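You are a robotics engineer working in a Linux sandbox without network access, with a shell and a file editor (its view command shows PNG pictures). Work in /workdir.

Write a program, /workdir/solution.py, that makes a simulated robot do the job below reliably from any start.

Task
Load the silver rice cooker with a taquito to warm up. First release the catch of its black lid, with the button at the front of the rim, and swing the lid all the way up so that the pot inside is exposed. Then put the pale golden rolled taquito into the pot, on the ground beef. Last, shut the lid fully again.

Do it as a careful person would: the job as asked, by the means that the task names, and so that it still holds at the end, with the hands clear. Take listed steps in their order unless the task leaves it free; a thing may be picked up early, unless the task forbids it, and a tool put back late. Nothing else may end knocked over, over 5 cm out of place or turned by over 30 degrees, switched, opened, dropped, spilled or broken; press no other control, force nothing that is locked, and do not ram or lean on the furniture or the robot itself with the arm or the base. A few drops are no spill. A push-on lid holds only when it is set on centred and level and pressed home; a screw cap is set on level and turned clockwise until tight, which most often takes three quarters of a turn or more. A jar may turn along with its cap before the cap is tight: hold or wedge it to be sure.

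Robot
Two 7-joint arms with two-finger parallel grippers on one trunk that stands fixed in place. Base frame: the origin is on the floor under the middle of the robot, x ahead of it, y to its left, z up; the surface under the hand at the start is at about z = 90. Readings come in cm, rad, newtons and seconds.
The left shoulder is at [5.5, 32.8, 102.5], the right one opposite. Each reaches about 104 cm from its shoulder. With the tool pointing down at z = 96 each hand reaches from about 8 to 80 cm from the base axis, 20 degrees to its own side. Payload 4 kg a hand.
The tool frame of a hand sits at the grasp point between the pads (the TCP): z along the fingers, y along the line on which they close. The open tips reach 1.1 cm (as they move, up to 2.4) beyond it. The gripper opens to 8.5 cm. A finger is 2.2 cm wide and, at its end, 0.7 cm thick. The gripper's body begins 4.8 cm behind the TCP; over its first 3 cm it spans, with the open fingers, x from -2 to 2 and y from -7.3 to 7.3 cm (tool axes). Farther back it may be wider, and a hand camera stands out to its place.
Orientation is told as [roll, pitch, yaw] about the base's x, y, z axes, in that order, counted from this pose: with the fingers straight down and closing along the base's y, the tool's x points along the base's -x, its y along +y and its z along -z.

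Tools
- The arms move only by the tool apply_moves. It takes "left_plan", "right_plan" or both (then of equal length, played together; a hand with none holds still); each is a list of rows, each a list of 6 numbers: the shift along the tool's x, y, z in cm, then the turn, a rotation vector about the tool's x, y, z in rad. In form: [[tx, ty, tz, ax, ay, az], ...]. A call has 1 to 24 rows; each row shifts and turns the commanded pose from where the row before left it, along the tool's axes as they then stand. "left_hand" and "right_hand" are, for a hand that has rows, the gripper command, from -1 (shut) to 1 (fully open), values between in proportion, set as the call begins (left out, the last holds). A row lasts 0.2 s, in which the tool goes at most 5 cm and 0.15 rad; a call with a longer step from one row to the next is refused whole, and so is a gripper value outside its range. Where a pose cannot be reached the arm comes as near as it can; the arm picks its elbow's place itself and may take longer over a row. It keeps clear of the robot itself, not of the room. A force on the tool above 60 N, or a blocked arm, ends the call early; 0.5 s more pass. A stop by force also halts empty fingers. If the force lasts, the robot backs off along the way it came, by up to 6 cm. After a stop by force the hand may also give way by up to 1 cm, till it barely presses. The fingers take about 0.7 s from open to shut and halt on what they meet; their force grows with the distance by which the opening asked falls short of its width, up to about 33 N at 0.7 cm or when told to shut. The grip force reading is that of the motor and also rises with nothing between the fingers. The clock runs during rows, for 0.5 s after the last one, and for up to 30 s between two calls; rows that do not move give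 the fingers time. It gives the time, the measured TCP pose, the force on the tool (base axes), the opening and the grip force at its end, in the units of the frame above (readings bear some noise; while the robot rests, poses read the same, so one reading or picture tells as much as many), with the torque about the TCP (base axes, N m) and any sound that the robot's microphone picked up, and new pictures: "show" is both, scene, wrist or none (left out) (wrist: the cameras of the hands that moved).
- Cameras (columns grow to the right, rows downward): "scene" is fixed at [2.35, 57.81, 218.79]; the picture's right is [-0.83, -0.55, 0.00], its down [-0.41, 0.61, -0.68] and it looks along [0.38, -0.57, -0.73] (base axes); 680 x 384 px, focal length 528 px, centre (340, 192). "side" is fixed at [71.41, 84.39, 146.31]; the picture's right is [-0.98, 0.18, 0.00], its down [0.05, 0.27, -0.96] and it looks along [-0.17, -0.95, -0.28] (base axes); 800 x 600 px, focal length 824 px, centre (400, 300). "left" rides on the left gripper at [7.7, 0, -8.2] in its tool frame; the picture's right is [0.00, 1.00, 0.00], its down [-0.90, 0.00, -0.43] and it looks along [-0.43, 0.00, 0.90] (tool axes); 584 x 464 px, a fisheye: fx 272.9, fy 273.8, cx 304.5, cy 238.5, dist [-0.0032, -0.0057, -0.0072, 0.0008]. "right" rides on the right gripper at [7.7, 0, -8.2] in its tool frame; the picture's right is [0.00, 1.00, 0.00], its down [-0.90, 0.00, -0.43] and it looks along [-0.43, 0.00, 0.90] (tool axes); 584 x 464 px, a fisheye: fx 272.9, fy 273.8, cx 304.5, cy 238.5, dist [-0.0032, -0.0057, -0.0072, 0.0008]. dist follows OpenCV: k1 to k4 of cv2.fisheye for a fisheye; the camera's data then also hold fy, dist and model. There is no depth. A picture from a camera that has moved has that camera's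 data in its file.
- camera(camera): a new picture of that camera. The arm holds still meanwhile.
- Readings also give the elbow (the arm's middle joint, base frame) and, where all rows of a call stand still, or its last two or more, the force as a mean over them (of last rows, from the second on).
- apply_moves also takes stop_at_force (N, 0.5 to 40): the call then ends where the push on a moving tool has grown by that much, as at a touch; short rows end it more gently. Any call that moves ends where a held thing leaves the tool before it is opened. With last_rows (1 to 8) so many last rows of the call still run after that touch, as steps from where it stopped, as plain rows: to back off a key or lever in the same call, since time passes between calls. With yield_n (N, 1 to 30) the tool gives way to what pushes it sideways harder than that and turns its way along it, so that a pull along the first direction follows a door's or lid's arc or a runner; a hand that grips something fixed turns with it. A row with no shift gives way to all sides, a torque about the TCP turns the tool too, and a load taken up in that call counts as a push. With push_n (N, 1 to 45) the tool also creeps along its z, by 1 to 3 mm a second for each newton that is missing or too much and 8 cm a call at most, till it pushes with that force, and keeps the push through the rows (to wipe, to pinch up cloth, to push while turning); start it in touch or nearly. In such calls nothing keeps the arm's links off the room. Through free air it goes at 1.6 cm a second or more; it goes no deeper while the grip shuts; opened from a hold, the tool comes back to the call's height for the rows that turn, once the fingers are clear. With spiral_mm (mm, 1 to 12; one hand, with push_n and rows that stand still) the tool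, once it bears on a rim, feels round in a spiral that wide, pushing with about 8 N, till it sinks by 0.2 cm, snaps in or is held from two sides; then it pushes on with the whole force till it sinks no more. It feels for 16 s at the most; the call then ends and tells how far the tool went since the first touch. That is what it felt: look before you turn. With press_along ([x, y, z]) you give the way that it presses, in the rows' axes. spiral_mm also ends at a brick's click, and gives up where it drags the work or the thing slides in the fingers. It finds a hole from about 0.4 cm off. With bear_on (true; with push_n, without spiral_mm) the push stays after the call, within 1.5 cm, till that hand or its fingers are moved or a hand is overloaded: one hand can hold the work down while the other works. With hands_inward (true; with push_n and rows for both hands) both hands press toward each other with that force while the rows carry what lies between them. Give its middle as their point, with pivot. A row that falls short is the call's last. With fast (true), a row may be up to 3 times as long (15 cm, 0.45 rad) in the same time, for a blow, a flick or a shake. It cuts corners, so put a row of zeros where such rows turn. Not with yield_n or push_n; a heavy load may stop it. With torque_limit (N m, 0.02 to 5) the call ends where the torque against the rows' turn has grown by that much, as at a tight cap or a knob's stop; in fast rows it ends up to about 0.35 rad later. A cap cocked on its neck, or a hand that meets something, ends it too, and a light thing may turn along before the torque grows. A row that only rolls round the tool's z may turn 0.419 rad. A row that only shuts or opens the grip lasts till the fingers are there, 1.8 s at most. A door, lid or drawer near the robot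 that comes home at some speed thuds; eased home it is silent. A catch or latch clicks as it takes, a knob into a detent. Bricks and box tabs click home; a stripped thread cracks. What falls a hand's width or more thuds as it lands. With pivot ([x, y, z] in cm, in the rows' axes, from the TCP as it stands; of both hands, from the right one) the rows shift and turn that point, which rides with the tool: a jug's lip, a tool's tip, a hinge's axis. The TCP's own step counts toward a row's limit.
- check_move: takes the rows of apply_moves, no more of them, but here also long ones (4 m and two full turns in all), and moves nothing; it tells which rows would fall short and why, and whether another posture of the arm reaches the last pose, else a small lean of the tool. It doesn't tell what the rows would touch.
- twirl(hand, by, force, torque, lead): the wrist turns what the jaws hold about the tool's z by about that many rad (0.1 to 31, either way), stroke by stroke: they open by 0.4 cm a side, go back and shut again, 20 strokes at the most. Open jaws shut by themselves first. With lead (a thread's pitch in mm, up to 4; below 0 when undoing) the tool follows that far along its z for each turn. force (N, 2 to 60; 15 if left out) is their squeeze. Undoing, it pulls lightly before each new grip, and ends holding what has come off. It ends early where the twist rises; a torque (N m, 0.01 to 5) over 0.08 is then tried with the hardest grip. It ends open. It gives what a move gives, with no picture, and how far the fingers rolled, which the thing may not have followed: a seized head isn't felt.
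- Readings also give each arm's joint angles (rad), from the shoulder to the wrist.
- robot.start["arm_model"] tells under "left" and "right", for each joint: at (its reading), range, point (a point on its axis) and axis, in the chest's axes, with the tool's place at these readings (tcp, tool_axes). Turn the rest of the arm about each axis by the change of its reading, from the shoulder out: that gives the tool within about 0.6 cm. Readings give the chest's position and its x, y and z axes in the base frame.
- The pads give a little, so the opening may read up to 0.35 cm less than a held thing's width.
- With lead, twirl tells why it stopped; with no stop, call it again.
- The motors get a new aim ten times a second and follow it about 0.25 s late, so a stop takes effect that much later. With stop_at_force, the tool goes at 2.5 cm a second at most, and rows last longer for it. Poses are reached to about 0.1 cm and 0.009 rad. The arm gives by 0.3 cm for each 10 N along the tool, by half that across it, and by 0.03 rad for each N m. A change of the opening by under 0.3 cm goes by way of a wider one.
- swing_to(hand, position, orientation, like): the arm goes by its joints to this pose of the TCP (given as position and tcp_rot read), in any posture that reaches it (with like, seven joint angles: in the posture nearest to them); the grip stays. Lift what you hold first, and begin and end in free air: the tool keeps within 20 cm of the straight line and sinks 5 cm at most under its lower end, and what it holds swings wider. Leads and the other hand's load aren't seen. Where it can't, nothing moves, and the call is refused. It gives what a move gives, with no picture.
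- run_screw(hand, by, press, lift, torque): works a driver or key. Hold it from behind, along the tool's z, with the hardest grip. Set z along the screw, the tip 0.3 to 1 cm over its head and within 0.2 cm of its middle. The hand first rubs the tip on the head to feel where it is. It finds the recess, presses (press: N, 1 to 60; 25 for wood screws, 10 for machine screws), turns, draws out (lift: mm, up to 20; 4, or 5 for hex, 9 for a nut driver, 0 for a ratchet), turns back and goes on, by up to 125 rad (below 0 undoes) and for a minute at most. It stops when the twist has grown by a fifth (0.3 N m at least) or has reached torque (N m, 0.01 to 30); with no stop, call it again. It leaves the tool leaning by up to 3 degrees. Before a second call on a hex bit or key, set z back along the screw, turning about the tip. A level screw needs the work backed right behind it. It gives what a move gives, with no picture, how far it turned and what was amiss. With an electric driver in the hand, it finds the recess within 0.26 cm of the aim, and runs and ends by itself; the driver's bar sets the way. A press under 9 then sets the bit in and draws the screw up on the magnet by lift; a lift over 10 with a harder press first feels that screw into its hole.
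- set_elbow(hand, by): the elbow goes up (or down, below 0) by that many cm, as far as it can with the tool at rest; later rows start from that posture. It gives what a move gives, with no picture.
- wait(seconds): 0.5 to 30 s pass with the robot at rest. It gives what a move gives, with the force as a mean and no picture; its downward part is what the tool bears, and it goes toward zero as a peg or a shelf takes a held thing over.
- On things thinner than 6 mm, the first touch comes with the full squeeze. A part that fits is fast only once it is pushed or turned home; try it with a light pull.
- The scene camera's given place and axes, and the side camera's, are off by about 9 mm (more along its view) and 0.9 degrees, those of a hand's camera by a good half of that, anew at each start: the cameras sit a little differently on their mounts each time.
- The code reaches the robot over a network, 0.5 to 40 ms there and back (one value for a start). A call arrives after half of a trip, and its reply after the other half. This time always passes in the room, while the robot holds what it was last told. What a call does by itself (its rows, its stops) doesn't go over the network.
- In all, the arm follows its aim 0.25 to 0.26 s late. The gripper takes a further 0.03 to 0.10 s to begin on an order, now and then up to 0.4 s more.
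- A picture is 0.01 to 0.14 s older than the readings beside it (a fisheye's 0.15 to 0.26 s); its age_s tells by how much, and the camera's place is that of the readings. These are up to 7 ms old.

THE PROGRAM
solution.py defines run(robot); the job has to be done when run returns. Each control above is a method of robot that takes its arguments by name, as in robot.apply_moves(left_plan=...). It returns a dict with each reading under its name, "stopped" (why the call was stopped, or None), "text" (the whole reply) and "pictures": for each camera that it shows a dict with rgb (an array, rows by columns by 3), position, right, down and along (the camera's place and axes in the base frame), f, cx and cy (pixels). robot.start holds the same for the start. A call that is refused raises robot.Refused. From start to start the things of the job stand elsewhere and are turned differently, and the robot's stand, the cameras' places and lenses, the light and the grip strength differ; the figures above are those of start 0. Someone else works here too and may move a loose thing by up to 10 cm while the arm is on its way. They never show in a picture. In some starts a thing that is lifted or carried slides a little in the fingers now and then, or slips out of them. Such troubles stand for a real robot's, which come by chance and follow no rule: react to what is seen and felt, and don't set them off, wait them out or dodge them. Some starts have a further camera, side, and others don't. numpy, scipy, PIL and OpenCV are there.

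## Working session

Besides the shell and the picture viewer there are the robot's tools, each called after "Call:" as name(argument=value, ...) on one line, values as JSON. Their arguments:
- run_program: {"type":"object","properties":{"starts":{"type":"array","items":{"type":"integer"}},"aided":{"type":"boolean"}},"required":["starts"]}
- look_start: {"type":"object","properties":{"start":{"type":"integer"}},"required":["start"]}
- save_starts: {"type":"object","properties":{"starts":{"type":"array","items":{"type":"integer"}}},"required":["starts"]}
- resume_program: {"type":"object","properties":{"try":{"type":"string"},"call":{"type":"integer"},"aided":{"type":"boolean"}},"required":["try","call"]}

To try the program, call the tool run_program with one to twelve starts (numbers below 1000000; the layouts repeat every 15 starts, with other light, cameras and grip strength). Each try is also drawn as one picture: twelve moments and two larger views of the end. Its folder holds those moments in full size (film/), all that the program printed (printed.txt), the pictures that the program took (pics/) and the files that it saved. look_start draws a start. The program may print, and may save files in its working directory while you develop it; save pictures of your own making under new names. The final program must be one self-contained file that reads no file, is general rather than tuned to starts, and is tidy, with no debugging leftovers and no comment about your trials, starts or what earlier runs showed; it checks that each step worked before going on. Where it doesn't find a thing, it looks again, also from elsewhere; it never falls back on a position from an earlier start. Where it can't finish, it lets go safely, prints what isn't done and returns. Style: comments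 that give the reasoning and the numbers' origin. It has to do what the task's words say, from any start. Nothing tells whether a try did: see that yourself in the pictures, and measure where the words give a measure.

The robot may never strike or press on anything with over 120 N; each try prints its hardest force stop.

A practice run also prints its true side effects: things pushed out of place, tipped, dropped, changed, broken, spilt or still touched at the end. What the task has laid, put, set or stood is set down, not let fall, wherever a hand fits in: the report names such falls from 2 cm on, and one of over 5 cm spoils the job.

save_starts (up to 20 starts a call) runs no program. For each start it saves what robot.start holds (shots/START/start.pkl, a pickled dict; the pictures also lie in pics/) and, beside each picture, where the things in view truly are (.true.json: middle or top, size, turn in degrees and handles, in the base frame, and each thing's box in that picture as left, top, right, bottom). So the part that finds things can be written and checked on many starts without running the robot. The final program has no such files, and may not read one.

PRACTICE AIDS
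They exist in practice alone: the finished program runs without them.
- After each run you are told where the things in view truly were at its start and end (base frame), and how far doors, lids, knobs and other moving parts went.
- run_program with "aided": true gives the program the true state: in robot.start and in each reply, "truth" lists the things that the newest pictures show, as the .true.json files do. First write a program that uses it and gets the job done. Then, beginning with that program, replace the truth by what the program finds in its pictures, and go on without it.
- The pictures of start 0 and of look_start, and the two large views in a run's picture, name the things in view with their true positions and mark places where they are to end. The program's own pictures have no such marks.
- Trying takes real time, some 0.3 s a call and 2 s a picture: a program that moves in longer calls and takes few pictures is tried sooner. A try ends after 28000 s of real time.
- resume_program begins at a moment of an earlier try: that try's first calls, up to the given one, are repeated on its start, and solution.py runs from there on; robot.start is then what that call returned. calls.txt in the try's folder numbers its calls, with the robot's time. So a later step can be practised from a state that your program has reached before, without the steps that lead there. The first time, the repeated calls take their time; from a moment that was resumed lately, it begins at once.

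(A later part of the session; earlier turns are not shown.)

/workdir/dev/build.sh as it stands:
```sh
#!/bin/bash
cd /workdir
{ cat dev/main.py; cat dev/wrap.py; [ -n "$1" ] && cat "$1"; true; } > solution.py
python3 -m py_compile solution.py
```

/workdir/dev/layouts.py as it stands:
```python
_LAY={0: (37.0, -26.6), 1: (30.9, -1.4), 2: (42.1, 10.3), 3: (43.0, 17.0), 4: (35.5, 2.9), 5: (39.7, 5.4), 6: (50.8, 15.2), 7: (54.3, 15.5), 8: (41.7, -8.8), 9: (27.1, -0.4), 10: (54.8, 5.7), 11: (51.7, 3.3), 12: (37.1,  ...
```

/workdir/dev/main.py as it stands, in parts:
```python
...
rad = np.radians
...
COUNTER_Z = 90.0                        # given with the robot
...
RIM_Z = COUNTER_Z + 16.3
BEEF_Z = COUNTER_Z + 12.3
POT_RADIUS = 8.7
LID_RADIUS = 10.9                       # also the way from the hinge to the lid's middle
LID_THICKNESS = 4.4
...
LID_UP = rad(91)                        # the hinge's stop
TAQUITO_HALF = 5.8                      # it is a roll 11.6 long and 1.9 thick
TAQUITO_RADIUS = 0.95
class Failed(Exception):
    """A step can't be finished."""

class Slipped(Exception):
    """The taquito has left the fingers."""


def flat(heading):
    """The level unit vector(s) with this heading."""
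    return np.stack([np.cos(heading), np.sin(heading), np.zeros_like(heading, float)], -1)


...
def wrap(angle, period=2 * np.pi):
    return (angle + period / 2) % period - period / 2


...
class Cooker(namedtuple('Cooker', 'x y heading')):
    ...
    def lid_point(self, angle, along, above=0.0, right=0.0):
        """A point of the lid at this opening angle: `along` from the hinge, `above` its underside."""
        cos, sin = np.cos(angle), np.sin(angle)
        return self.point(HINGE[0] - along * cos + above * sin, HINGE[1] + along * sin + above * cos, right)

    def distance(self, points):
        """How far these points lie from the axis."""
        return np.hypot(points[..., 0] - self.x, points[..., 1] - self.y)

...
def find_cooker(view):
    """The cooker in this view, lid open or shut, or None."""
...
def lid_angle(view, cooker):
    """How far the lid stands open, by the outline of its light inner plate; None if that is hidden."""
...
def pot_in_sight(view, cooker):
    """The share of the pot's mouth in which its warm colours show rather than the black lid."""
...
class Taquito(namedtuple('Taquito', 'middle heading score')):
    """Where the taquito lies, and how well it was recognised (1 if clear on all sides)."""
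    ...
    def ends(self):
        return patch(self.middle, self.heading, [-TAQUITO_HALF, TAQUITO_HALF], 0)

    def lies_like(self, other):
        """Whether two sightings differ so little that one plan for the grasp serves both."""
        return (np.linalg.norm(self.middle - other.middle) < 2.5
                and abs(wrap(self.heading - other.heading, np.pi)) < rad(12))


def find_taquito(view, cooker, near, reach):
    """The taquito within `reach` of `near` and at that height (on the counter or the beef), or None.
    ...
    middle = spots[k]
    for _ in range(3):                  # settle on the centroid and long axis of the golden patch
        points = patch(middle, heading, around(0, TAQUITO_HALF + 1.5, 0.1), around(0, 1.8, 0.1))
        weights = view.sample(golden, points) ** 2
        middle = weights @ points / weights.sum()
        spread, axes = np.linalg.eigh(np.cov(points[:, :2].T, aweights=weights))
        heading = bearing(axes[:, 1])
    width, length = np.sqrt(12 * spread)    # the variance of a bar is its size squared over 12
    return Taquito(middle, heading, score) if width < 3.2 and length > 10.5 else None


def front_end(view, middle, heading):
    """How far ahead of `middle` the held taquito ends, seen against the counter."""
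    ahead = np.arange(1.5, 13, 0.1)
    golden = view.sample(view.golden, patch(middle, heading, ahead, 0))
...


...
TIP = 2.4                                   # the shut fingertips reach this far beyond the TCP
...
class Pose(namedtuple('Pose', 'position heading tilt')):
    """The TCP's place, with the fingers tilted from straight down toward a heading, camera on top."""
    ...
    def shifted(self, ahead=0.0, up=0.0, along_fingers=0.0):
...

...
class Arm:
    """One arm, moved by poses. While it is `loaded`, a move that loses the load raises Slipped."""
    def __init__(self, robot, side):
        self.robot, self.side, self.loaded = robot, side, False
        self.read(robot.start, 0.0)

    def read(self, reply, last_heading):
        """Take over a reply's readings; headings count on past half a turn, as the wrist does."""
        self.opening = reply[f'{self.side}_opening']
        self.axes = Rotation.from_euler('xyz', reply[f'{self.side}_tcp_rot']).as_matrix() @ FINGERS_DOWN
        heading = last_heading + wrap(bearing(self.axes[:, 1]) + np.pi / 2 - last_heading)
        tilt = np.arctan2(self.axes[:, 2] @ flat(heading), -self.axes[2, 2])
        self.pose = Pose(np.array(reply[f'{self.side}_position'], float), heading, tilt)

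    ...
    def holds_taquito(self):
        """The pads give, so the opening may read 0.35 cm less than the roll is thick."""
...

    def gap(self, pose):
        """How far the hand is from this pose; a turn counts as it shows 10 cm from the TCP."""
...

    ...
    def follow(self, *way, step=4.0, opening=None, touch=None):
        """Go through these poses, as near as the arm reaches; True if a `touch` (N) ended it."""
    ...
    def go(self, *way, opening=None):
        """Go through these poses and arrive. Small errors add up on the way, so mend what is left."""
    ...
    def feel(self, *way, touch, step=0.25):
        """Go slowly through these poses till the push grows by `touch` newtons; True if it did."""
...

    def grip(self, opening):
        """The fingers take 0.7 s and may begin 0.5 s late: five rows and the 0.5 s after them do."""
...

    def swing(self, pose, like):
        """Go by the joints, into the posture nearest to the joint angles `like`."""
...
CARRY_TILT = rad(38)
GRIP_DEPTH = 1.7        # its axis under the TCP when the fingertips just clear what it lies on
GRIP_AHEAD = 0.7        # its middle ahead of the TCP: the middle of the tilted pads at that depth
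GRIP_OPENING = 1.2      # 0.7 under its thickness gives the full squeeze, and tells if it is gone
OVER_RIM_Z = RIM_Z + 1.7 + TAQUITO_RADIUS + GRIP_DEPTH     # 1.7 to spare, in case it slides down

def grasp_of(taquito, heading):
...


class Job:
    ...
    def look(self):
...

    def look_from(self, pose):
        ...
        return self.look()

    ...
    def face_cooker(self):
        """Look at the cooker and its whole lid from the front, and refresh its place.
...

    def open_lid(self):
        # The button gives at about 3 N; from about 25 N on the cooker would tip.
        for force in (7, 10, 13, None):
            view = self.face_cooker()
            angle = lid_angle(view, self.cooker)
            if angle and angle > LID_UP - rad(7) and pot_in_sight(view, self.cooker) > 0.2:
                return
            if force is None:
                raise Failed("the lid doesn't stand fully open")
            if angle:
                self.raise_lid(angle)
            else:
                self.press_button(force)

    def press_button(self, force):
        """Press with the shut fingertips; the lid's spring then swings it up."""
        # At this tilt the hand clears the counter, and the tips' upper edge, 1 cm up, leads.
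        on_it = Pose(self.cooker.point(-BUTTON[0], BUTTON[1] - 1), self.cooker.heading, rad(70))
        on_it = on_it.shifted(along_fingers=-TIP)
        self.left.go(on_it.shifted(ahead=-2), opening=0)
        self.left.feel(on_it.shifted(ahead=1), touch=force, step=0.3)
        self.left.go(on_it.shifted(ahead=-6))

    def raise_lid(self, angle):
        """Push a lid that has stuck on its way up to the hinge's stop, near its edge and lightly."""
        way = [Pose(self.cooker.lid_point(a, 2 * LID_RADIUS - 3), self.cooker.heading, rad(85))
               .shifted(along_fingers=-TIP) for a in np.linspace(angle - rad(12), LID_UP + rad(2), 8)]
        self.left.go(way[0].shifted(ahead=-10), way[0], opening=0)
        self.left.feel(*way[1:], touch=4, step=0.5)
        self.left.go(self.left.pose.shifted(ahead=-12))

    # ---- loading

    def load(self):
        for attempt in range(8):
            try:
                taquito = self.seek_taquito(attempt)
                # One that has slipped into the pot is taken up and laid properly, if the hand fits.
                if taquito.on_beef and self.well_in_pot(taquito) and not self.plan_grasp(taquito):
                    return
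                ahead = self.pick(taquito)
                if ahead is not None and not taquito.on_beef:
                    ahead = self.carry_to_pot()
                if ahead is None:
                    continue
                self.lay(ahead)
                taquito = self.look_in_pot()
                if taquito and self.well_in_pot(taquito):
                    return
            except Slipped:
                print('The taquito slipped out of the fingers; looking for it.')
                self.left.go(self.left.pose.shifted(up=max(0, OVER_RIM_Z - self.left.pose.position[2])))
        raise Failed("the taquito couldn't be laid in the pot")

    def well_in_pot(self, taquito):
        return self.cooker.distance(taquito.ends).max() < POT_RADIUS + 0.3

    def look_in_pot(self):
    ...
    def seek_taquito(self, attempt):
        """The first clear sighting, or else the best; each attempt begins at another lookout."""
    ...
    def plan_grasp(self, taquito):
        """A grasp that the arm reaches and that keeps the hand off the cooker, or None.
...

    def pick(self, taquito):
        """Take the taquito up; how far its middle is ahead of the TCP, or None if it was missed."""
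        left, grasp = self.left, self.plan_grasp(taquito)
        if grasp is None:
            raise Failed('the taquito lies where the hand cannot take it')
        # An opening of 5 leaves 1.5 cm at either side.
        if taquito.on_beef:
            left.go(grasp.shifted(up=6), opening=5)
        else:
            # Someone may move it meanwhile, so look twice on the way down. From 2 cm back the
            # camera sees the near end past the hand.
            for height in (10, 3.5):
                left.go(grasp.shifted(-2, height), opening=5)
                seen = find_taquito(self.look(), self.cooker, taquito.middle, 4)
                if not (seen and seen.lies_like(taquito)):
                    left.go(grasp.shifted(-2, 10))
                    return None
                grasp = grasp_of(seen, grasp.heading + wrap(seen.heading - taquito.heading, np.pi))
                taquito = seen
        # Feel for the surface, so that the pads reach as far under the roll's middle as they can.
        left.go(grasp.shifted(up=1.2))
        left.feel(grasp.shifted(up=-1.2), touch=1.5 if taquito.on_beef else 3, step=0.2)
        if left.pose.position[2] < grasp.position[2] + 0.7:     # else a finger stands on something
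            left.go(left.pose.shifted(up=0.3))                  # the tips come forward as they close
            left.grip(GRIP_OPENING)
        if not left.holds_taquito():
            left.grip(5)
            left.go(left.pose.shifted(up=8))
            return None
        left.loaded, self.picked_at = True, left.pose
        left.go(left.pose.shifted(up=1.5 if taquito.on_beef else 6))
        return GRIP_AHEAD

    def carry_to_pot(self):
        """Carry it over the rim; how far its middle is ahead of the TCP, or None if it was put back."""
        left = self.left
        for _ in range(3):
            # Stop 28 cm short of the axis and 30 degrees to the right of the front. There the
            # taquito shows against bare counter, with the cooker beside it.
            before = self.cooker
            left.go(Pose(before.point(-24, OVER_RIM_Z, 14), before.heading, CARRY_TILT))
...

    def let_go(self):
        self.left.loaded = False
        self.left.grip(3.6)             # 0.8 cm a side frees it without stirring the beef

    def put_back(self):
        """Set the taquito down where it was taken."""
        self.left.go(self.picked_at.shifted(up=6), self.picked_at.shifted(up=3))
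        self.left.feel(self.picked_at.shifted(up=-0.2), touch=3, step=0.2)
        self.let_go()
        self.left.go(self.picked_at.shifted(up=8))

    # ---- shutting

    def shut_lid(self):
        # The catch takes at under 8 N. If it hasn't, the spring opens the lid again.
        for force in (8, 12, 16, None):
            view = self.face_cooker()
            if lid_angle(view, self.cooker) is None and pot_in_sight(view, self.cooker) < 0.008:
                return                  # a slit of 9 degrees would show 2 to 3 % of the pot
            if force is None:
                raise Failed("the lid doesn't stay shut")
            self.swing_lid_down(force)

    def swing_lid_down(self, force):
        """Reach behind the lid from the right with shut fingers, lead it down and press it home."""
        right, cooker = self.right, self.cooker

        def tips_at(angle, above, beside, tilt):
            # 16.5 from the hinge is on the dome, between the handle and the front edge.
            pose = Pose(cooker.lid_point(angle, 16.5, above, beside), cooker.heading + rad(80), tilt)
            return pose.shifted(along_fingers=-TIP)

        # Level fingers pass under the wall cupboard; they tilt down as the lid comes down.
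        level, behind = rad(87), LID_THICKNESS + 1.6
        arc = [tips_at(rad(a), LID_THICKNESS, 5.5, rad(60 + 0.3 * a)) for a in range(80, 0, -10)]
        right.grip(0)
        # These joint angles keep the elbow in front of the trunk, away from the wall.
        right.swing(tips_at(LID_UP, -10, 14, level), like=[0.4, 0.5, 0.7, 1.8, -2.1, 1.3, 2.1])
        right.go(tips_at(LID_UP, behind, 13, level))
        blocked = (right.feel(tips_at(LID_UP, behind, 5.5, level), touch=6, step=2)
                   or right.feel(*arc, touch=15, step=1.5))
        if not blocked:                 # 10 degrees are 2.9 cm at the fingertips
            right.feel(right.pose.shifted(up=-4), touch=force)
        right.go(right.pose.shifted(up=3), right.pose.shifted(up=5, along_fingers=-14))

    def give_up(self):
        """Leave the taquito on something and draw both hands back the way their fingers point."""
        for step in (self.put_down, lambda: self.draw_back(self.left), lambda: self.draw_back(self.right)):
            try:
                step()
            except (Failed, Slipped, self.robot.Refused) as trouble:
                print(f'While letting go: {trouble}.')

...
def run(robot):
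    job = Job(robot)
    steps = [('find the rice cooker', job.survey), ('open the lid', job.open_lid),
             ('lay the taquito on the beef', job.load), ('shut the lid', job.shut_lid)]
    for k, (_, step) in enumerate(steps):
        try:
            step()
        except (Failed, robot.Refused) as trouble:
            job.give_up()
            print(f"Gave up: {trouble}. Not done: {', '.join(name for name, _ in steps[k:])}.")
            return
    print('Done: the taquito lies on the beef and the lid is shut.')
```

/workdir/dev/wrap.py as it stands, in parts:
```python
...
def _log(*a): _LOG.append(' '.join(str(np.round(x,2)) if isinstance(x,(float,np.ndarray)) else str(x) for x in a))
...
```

```bash
cd /workdir; cat > dev/ed3.py <<'E'
s=open('dev/main.py').read()
def rep(a,b):
    global s
    assert s.count(a)==1,(s.count(a),a)
    s=s.replace(a,b)
def between(a,b,new):
    global s
    assert s.count(a)==1 and s.count(b)==1,(a,b)
    s=s[:s.index(a)]+new+s[s.index(b):]
rep("BEEF_Z = COUNTER_Z + 12.3\n","BEEF_Z = COUNTER_Z + 12.6               # the top of its lumps\n")
rep("OVER_RIM_Z = RIM_Z + 1.7 + TAQUITO_RADIUS + GRIP_DEPTH     # 1.7 to spare, in case it slides down",
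    "# It can slide down by 0.8 and still be held, so it crosses the rim with 1.2 to spare.\nOVER_RIM_Z = RIM_Z + 1.2 + TAQUITO_RADIUS + GRIP_DEPTH")
rep("""    return Taquito(middle, heading, score) if width < 3.2 and length > 10.5 else None
""","""    shortest = 9 if near[2] > BEEF_Z else 10.5      # one that leans on the rim looks shorter
    return Taquito(middle, heading, score) if width < 3.2 and length > shortest else None
""")
rep("""        self.robot, self.side, self.loaded = robot, side, False
""","""        self.robot, self.side = robot, side
        self.loaded = self.heard_thud = False
""")
rep("""        self.opening = reply[f'{self.side}_opening']
""","""        self.heard_thud |= 'thud' in reply.get('text', '')
        self.opening = reply[f'{self.side}_opening']
""")
between("    def open_lid(self):","    def press_button(",'''    def open_lid(self):
        self.face_cooker()
        # The button gives at about 3 N; from about 25 N on the cooker would tip.
        for force in (7, 10, 13):
            self.press_button(force)
            view = self.face_cooker()
            if pot_in_sight(view, self.cooker) > 0.2:       # half of it or more shows when open
                break
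        else:
            raise Failed("the lid doesn't come open")
        angle = lid_angle(view, self.cooker) or rad(45)
        if angle < LID_UP - rad(7):                         # the angle is seen to within 4 degrees
            self.raise_lid(angle)

''')
rep("""        self.left.feel(*way[1:], touch=4, step=0.5)
        self.left.go(self.left.pose.shifted(ahead=-12))
""","""        self.left.feel(*way[1:], touch=4, step=0.5)
        short = self.left.gap(way[-1])
        self.left.go(self.left.pose.shifted(ahead=-12))
        if short > 2.5:
            raise Failed("the lid doesn't go all the way up")
""")
between("    def load(self):","    def well_in_pot(",'''    def load(self):
        """Go on till the taquito is seen lying in the pot, clear of the rim."""
        for attempt in range(8):
            taquito = self.seek_taquito(attempt)
            if self.well_in_pot(taquito):
                return
            try:
                if self.pick(taquito):
                    self.lay(GRIP_AHEAD if taquito.on_beef else self.carry_to_pot())
            except Slipped as trouble:
                print(f'Looking for it again: {trouble}.')
                self.left.follow(self.left.pose.shifted(up=max(0, OVER_RIM_Z - self.left.pose.position[2])))
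        raise Failed("the taquito couldn't be laid in the pot")

''')
rep("""        return self.cooker.distance(taquito.ends).max() < POT_RADIUS + 0.3
""","""        return taquito.on_beef and self.cooker.distance(taquito.ends).max() < POT_RADIUS + 0.3
""")
between("    def pick(self, taquito):","    def let_go(self):",'''    def pick(self, taquito):
        """Take the taquito up; False if it was missed."""
        left, grasp = self.left, self.plan_grasp(taquito)
        if grasp is None:
            raise Failed('the taquito lies where the hand cannot take it')
        if taquito.on_beef:
            # It leans on the rim, so the fingers get hold of it without digging into the beef.
            left.go(grasp.shifted(up=6), grasp.shifted(up=3), opening=PICK_OPENING)
            left.feel(grasp.shifted(up=0.5), touch=3)
        else:
            grasp = self.hover(taquito, grasp)
            if grasp is None:
                return False
            # Feel for the counter, so that the pads reach as far under the roll's middle as they can.
            left.go(grasp.shifted(up=1.2))
            left.feel(grasp.shifted(up=-1.2), touch=3, step=0.2)
            left.go(left.pose.shifted(up=0.3))                  # the tips come forward as they close
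        if left.pose.position[2] < grasp.position[2] + 1:       # else a finger stands on something
            left.grip(GRIP_OPENING)
        if not left.holds_taquito():
            left.grip(PICK_OPENING)
            left.follow(left.pose.shifted(up=8))
            return False
        left.loaded, self.picked_at = True, left.pose
        # Within 25 cm of the cooker's axis the way on might cross its rim.
        near_cooker = self.cooker.distance(left.pose.position) < 25
        rise = 1.5 if taquito.on_beef else OVER_RIM_Z - left.pose.position[2] if near_cooker else 6
        left.follow(left.pose.shifted(up=rise))
        return True

    def hover(self, taquito, grasp):
        """Look twice on the way down, as someone may move it; the mended grasp, or None if it is gone.

        From 2 cm back the camera sees the taquito's near end past the hand.
        """
        for height in (10, 3.5):
            self.left.go(grasp.shifted(-2, height), opening=PICK_OPENING)
            seen = find_taquito(self.look(), self.cooker, taquito.middle, 4)
            if not (seen and seen.lies_like(taquito)):
                self.left.follow(grasp.shifted(-2, 10))
                return None
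            grasp = grasp_of(seen, grasp.heading + wrap(seen.heading - taquito.heading, np.pi))
            taquito = seen
        return grasp

    def carry_to_pot(self):
        """Carry the taquito over the rim; how far its middle is ahead of the TCP."""
        for _ in range(3):
            # Stop 28 cm short of the axis and 30 degrees to the right of the front. There the
            # taquito shows against bare counter, with the cooker beside it.
            before = self.cooker
            self.left.go(Pose(before.point(-24, OVER_RIM_Z, 14), before.heading, CARRY_TILT))
            view, held = self.look(), self.left.pose.shifted(up=-GRIP_DEPTH)
            ahead = front_end(view, held.position, held.heading) - TAQUITO_HALF
            # It has 2.9 cm to spare at either end in the pot. One that has swung in the fingers
            # also seems longer or shorter.
            if abs(ahead - GRIP_AHEAD) > 1.5:
                self.put_back()
                raise Slipped('the taquito sat badly in the fingers')
            seen = find_cooker(view) or before
            moved = before.distance(seen.point(0, 0))
            if moved > 0.8:             # else keep what was seen from the front, which is finer
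                self.cooker = seen
            if moved < 3:
                break
        # Come down as soon as the near end has passed the rim: high over the pot the reach ends.
        self.maybe_in_pot = True
        self.left.go(Pose(self.cooker.point(-ahead - 1.8, OVER_RIM_Z), self.cooker.heading, CARRY_TILT))
        return ahead

    def lay(self, ahead):
        """Set the taquito down in the middle of the pot and draw out the way the hand came.

        The beef is loose, and a roll that is pressed into it goes on sinking. So the fingers open
        when its underside is 0.5 over the lumps, or at a touch before that.
        """
        z = BEEF_Z + 0.5 + TAQUITO_RADIUS + GRIP_DEPTH
        down = Pose(self.cooker.point(-ahead, z), self.cooker.heading, CARRY_TILT)
        self.left.go(down.shifted(up=1.5))
        for _ in range(2):              # so light a touch may be noise, if it comes at once
            self.left.feel(down, touch=1.5, step=0.2)
            if self.left.pose.position[2] < z + 0.8:
                break
        self.let_go()
        self.left.follow(down.shifted(-1.3, 5))

''')
rep("GRIP_OPENING = 1.2 ","PICK_OPENING = 5.0      # leaves 1.5 at either side of it\nGRIP_OPENING = 1.2 ")
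rep("""        self.left.grip(3.6)             # 0.8 cm a side frees it without stirring the beef
""","""        self.left.grip(3.6)             # 0.8 cm a side frees it
""")
rep("""        self.left.go(self.picked_at.shifted(up=6), self.picked_at.shifted(up=3))
""","""        above = self.picked_at.shifted(up=self.left.pose.position[2] - self.picked_at.position[2])
        self.left.go(above, self.picked_at.shifted(up=3))
""")
rep("""        self.left.go(self.picked_at.shifted(up=8))
""","""        self.left.follow(self.picked_at.shifted(up=8))
""")
between("    def shut_lid(self):","    def give_up(",'''    def shut_lid(self):
        self.face_cooker()              # this also takes the left hand out of the lid's way
        self.right.grip(0)
        # The catch takes at under 8 N. If it hasn't, the spring opens the lid again.
        for force in (8, 12, 16):
            self.swing_lid_down(force)
            view = self.face_cooker()
            # A slit of 9 degrees would show 2 to 3 % of the pot.
            if lid_angle(view, self.cooker) is None and pot_in_sight(view, self.cooker) < 0.008:
                return
        raise Failed("the lid doesn't stay shut")

    def tips_at(self, angle, above, beside=5.5):
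        """The pose that has the right hand's shut fingertips at the lid, coming from the right.

        16.5 from the hinge and 5.5 beside the middle is on the dome, clear of the handle. Nearly
        level fingers pass under the wall cupboard; they tilt down as the lid comes down.
        """
        point = self.cooker.lid_point(angle, 16.5, above, beside)
        pose = Pose(point, self.cooker.heading + rad(80), rad(60) + 0.3 * angle)
        return pose.shifted(along_fingers=-TIP)

    def swing_lid_down(self, force):
        """Reach behind the lid, lead it down and press it home."""
        right, behind = self.right, LID_THICKNESS + 1.6
        # These joint angles keep the elbow in front of the trunk, away from the wall.
        right.swing(self.tips_at(LID_UP, -10, 14), like=[0.4, 0.5, 0.7, 1.8, -2.1, 1.3, 2.1])
        self.face_cooker()
        right.go(self.tips_at(LID_UP, -10, 14), self.tips_at(LID_UP, behind, 13))
        if not right.feel(self.tips_at(LID_UP, behind), touch=6, step=2):
            # One even sweep at 8 cm a second: the beef settles for as long as the cooker is jogged.
            right.follow(*[self.tips_at(rad(a), LID_THICKNESS) for a in range(80, 0, -10)], step=1.6)
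            right.feel(right.pose.shifted(up=-4), touch=force)      # the last 10 degrees are 2.9 cm
        right.follow(right.pose.shifted(up=3), right.pose.shifted(up=5, along_fingers=-14))

''')
rep("""    print('Done: the taquito lies on the beef and the lid is shut.')""","""    print('Done: the taquito was laid on the beef and the lid is shut.')
    if job.right.heard_thud:
        print('There was a thud while the lid came down: the taquito may have sunk into the beef.')""")
rep('''class Slipped(Exception):
    """The taquito has left the fingers."""''','''class Slipped(Exception):
    """The taquito is no longer in the fingers."""''')
open('dev/main.py','w').write(s)
E
python3 dev/ed3.py; sed -n '/# ---- loading/,/def plan_grasp/p' dev/main.py; sed -n '/def give_up/,$p' dev/main.py
```

```text
    # ---- loading

    def load(self):
        """Go on till the taquito is seen lying in the pot, clear of the rim."""
        for attempt in range(8):
            taquito = self.seek_taquito(attempt)
            if self.well_in_pot(taquito):
                return
            try:
                if self.pick(taquito):
                    self.lay(GRIP_AHEAD if taquito.on_beef else self.carry_to_pot())
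            except Slipped as trouble:
                print(f'Looking for it again: {trouble}.')
                self.left.follow(self.left.pose.shifted(up=max(0, OVER_RIM_Z - self.left.pose.position[2])))
        raise Failed("the taquito couldn't be laid in the pot")

    def well_in_pot(self, taquito):
        return taquito.on_beef and self.cooker.distance(taquito.ends).max() < POT_RADIUS + 0.3

    def look_in_pot(self):
        """From here the camera looks straight into the pot, and the fingers stay over its front rim."""
        view = self.look_from(Pose(self.cooker.point(-10, RIM_Z + 7), self.cooker.heading, rad(45)))
        return find_taquito(view, self.cooker, self.cooker.point(0, BEEF_Z + TAQUITO_RADIUS), POT_RADIUS)

    def seek_taquito(self, attempt):
        """The first clear sighting, or else the best; each attempt begins at another lookout."""
        taquito = self.look_in_pot() if self.maybe_in_pot else None
        if taquito:
            return taquito
        self.maybe_in_pot, sightings = False, []
        for k in range(len(LOOKOUTS)):
            view = self.look_from(LOOKOUTS[(attempt + k) % len(LOOKOUTS)])
            # 45 cm round this spot is all the counter that the arm reaches.
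            taquito = find_taquito(view, self.cooker, (55, 0, COUNTER_Z + TAQUITO_RADIUS), 45)
            if taquito and taquito.score > 0.8:
                return taquito
            sightings += [taquito] if taquito else []
        if not sightings:
            raise Failed('the taquito is not to be seen')
        return max(sightings, key=lambda seen: seen.score)

    def plan_grasp(self, taquito):
    def give_up(self):
        """Leave the taquito on something and draw both hands back the way their fingers point."""
        for step in (self.put_down, lambda: self.draw_back(self.left), lambda: self.draw_back(self.right)):
            try:
                step()
            except (Failed, Slipped, self.robot.Refused) as trouble:
                print(f'While letting go: {trouble}.')

    def put_down(self):
        if self.left.loaded and self.cooker.distance(self.left.pose.position) < POT_RADIUS:
            self.lay(GRIP_AHEAD)
        elif self.left.loaded:
            self.put_back()

    @staticmethod
    def draw_back(arm):
        arm.feel(arm.pose.shifted(along_fingers=-8), touch=10, step=2)


def run(robot):
    job = Job(robot)
    steps = [('find the rice cooker', job.survey), ('open the lid', job.open_lid),
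             ('lay the taquito on the beef', job.load), ('shut the lid', job.shut_lid)]
    for k, (_, step) in enumerate(steps):
        try:
            step()
        except (Failed, robot.Refused) as trouble:
            job.give_up()
            print(f"Gave up: {trouble}. Not done: {', '.join(name for name, _ in steps[k:])}.")
            return
    print('Done: the taquito was laid on the beef and the lid is shut.')
    if job.right.heard_thud:
        print('There was a thud while the lid came down: the taquito may have sunk into the beef.')
```

```bash
cd /workdir; cat > dev/ed4.py <<'E'
s=open('dev/main.py').read()
def rep(a,b):
    global s
    assert s.count(a)==1,(s.count(a),a)
    s=s.replace(a,b)
def between(a,b,new):
    global s
    assert s.count(a)==1 and s.count(b)==1,(a,b)
    s=s[:s.index(a)]+new+s[s.index(b):]
between("    def well_in_pot(","    def seek_taquito(",'''    def well_in_pot(self, taquito):
        """The slanting view may show an end that touches the pot's wall up to 0.7 beyond it."""
        return taquito.on_beef and self.cooker.distance(taquito.ends).max() < POT_RADIUS + 0.7

    def look_in_pot(self):
        """The taquito on the beef, or None. The camera looks in past fingers that stay over the rim."""
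        cooker = self.cooker
        for back, right, turn, tilt in ((-10, 0, 0, 45), (-12, 4, 20, 50), (-12, -4, -20, 50)):
            pose = Pose(cooker.point(back, RIM_Z + 7, right), cooker.heading + rad(turn), rad(tilt))
            middle = cooker.point(0, BEEF_Z + TAQUITO_RADIUS)
            taquito = find_taquito(self.look_from(pose), cooker, middle, POT_RADIUS)
            if taquito:
                return taquito
        return None

''')
open('dev/main.py','w').write(s)
E
python3 dev/ed4.py
{ cat dev/layouts.py; cat <<'E'
def _layout(s):
    t=[x for x in s.robot.start['truth'] if x['name']=='taquito'][0]['centre']
    return min(_LAY,key=lambda n:np.hypot(_LAY[n][0]-t[0],_LAY[n][1]-t[1]))
_done=set()
def _once(s,key,table):
    n=_layout(s)
    if n in table and key not in _done: _done.add(key); _log('INJ',key,n,table[n]); return table[n]
def _drop(s):
    r=s.robot; r.apply_moves(left_plan=[[0]*6]*3,left_hand=0.0); r.apply_moves(left_plan=[[0]*6]*3,left_hand=2*1.2/8.5-1)
_go=Arm.go
def _go2(a,*way,**k):
    s=_J[0]
    if a.loaded and s.maybe_in_pot:
        r=_once(s,'drop',{1:-6.5,2:-9.5,3:-14,5:-4.5,6:-1.8,14:99})
        if r==99: raise Failed('injected')
        if r is not None:
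            end=way[-1]; d=a.pose.position-end.position; L=np.linalg.norm(d)
            _go(a,end._replace(position=end.position+d/L*(-r-1.8)*1.05)); _drop(s)
    return _go(a,*way,**k)
Arm.go=_go2
_hover=Job.hover
def _hover2(s,t,g):
    g=_hover(s,t,g)
    o=g is not None and _once(s,'miss',{9:(-3,0),12:(0,2.7),13:(0,7)})
    if o: g=g._replace(position=g.position+o[0]*flat(g.heading)+o[1]*flat(g.heading+np.pi/2))
    return g
Job.hover=_hover2
_feel=Arm.feel
def _feel2(a,*way,touch,**k):
    s=_J[0]
    if a.side=='right' and touch==8 and _once(s,'latch',{7:1}): return False
    if a.side=='left' and touch==7 and _once(s,'button',{7:1}): return False
    return _feel(a,*way,touch=touch,**k)
Arm.feel=_feel2
_la=lid_angle
def lid_angle(v,c):
    a=_la(v,c)
    return None if a and _once(_J[0],'raise',{7:1}) else a
E
} > dev/x2.py; dev/build.sh dev/x2.py
```

```text
(no output)
```

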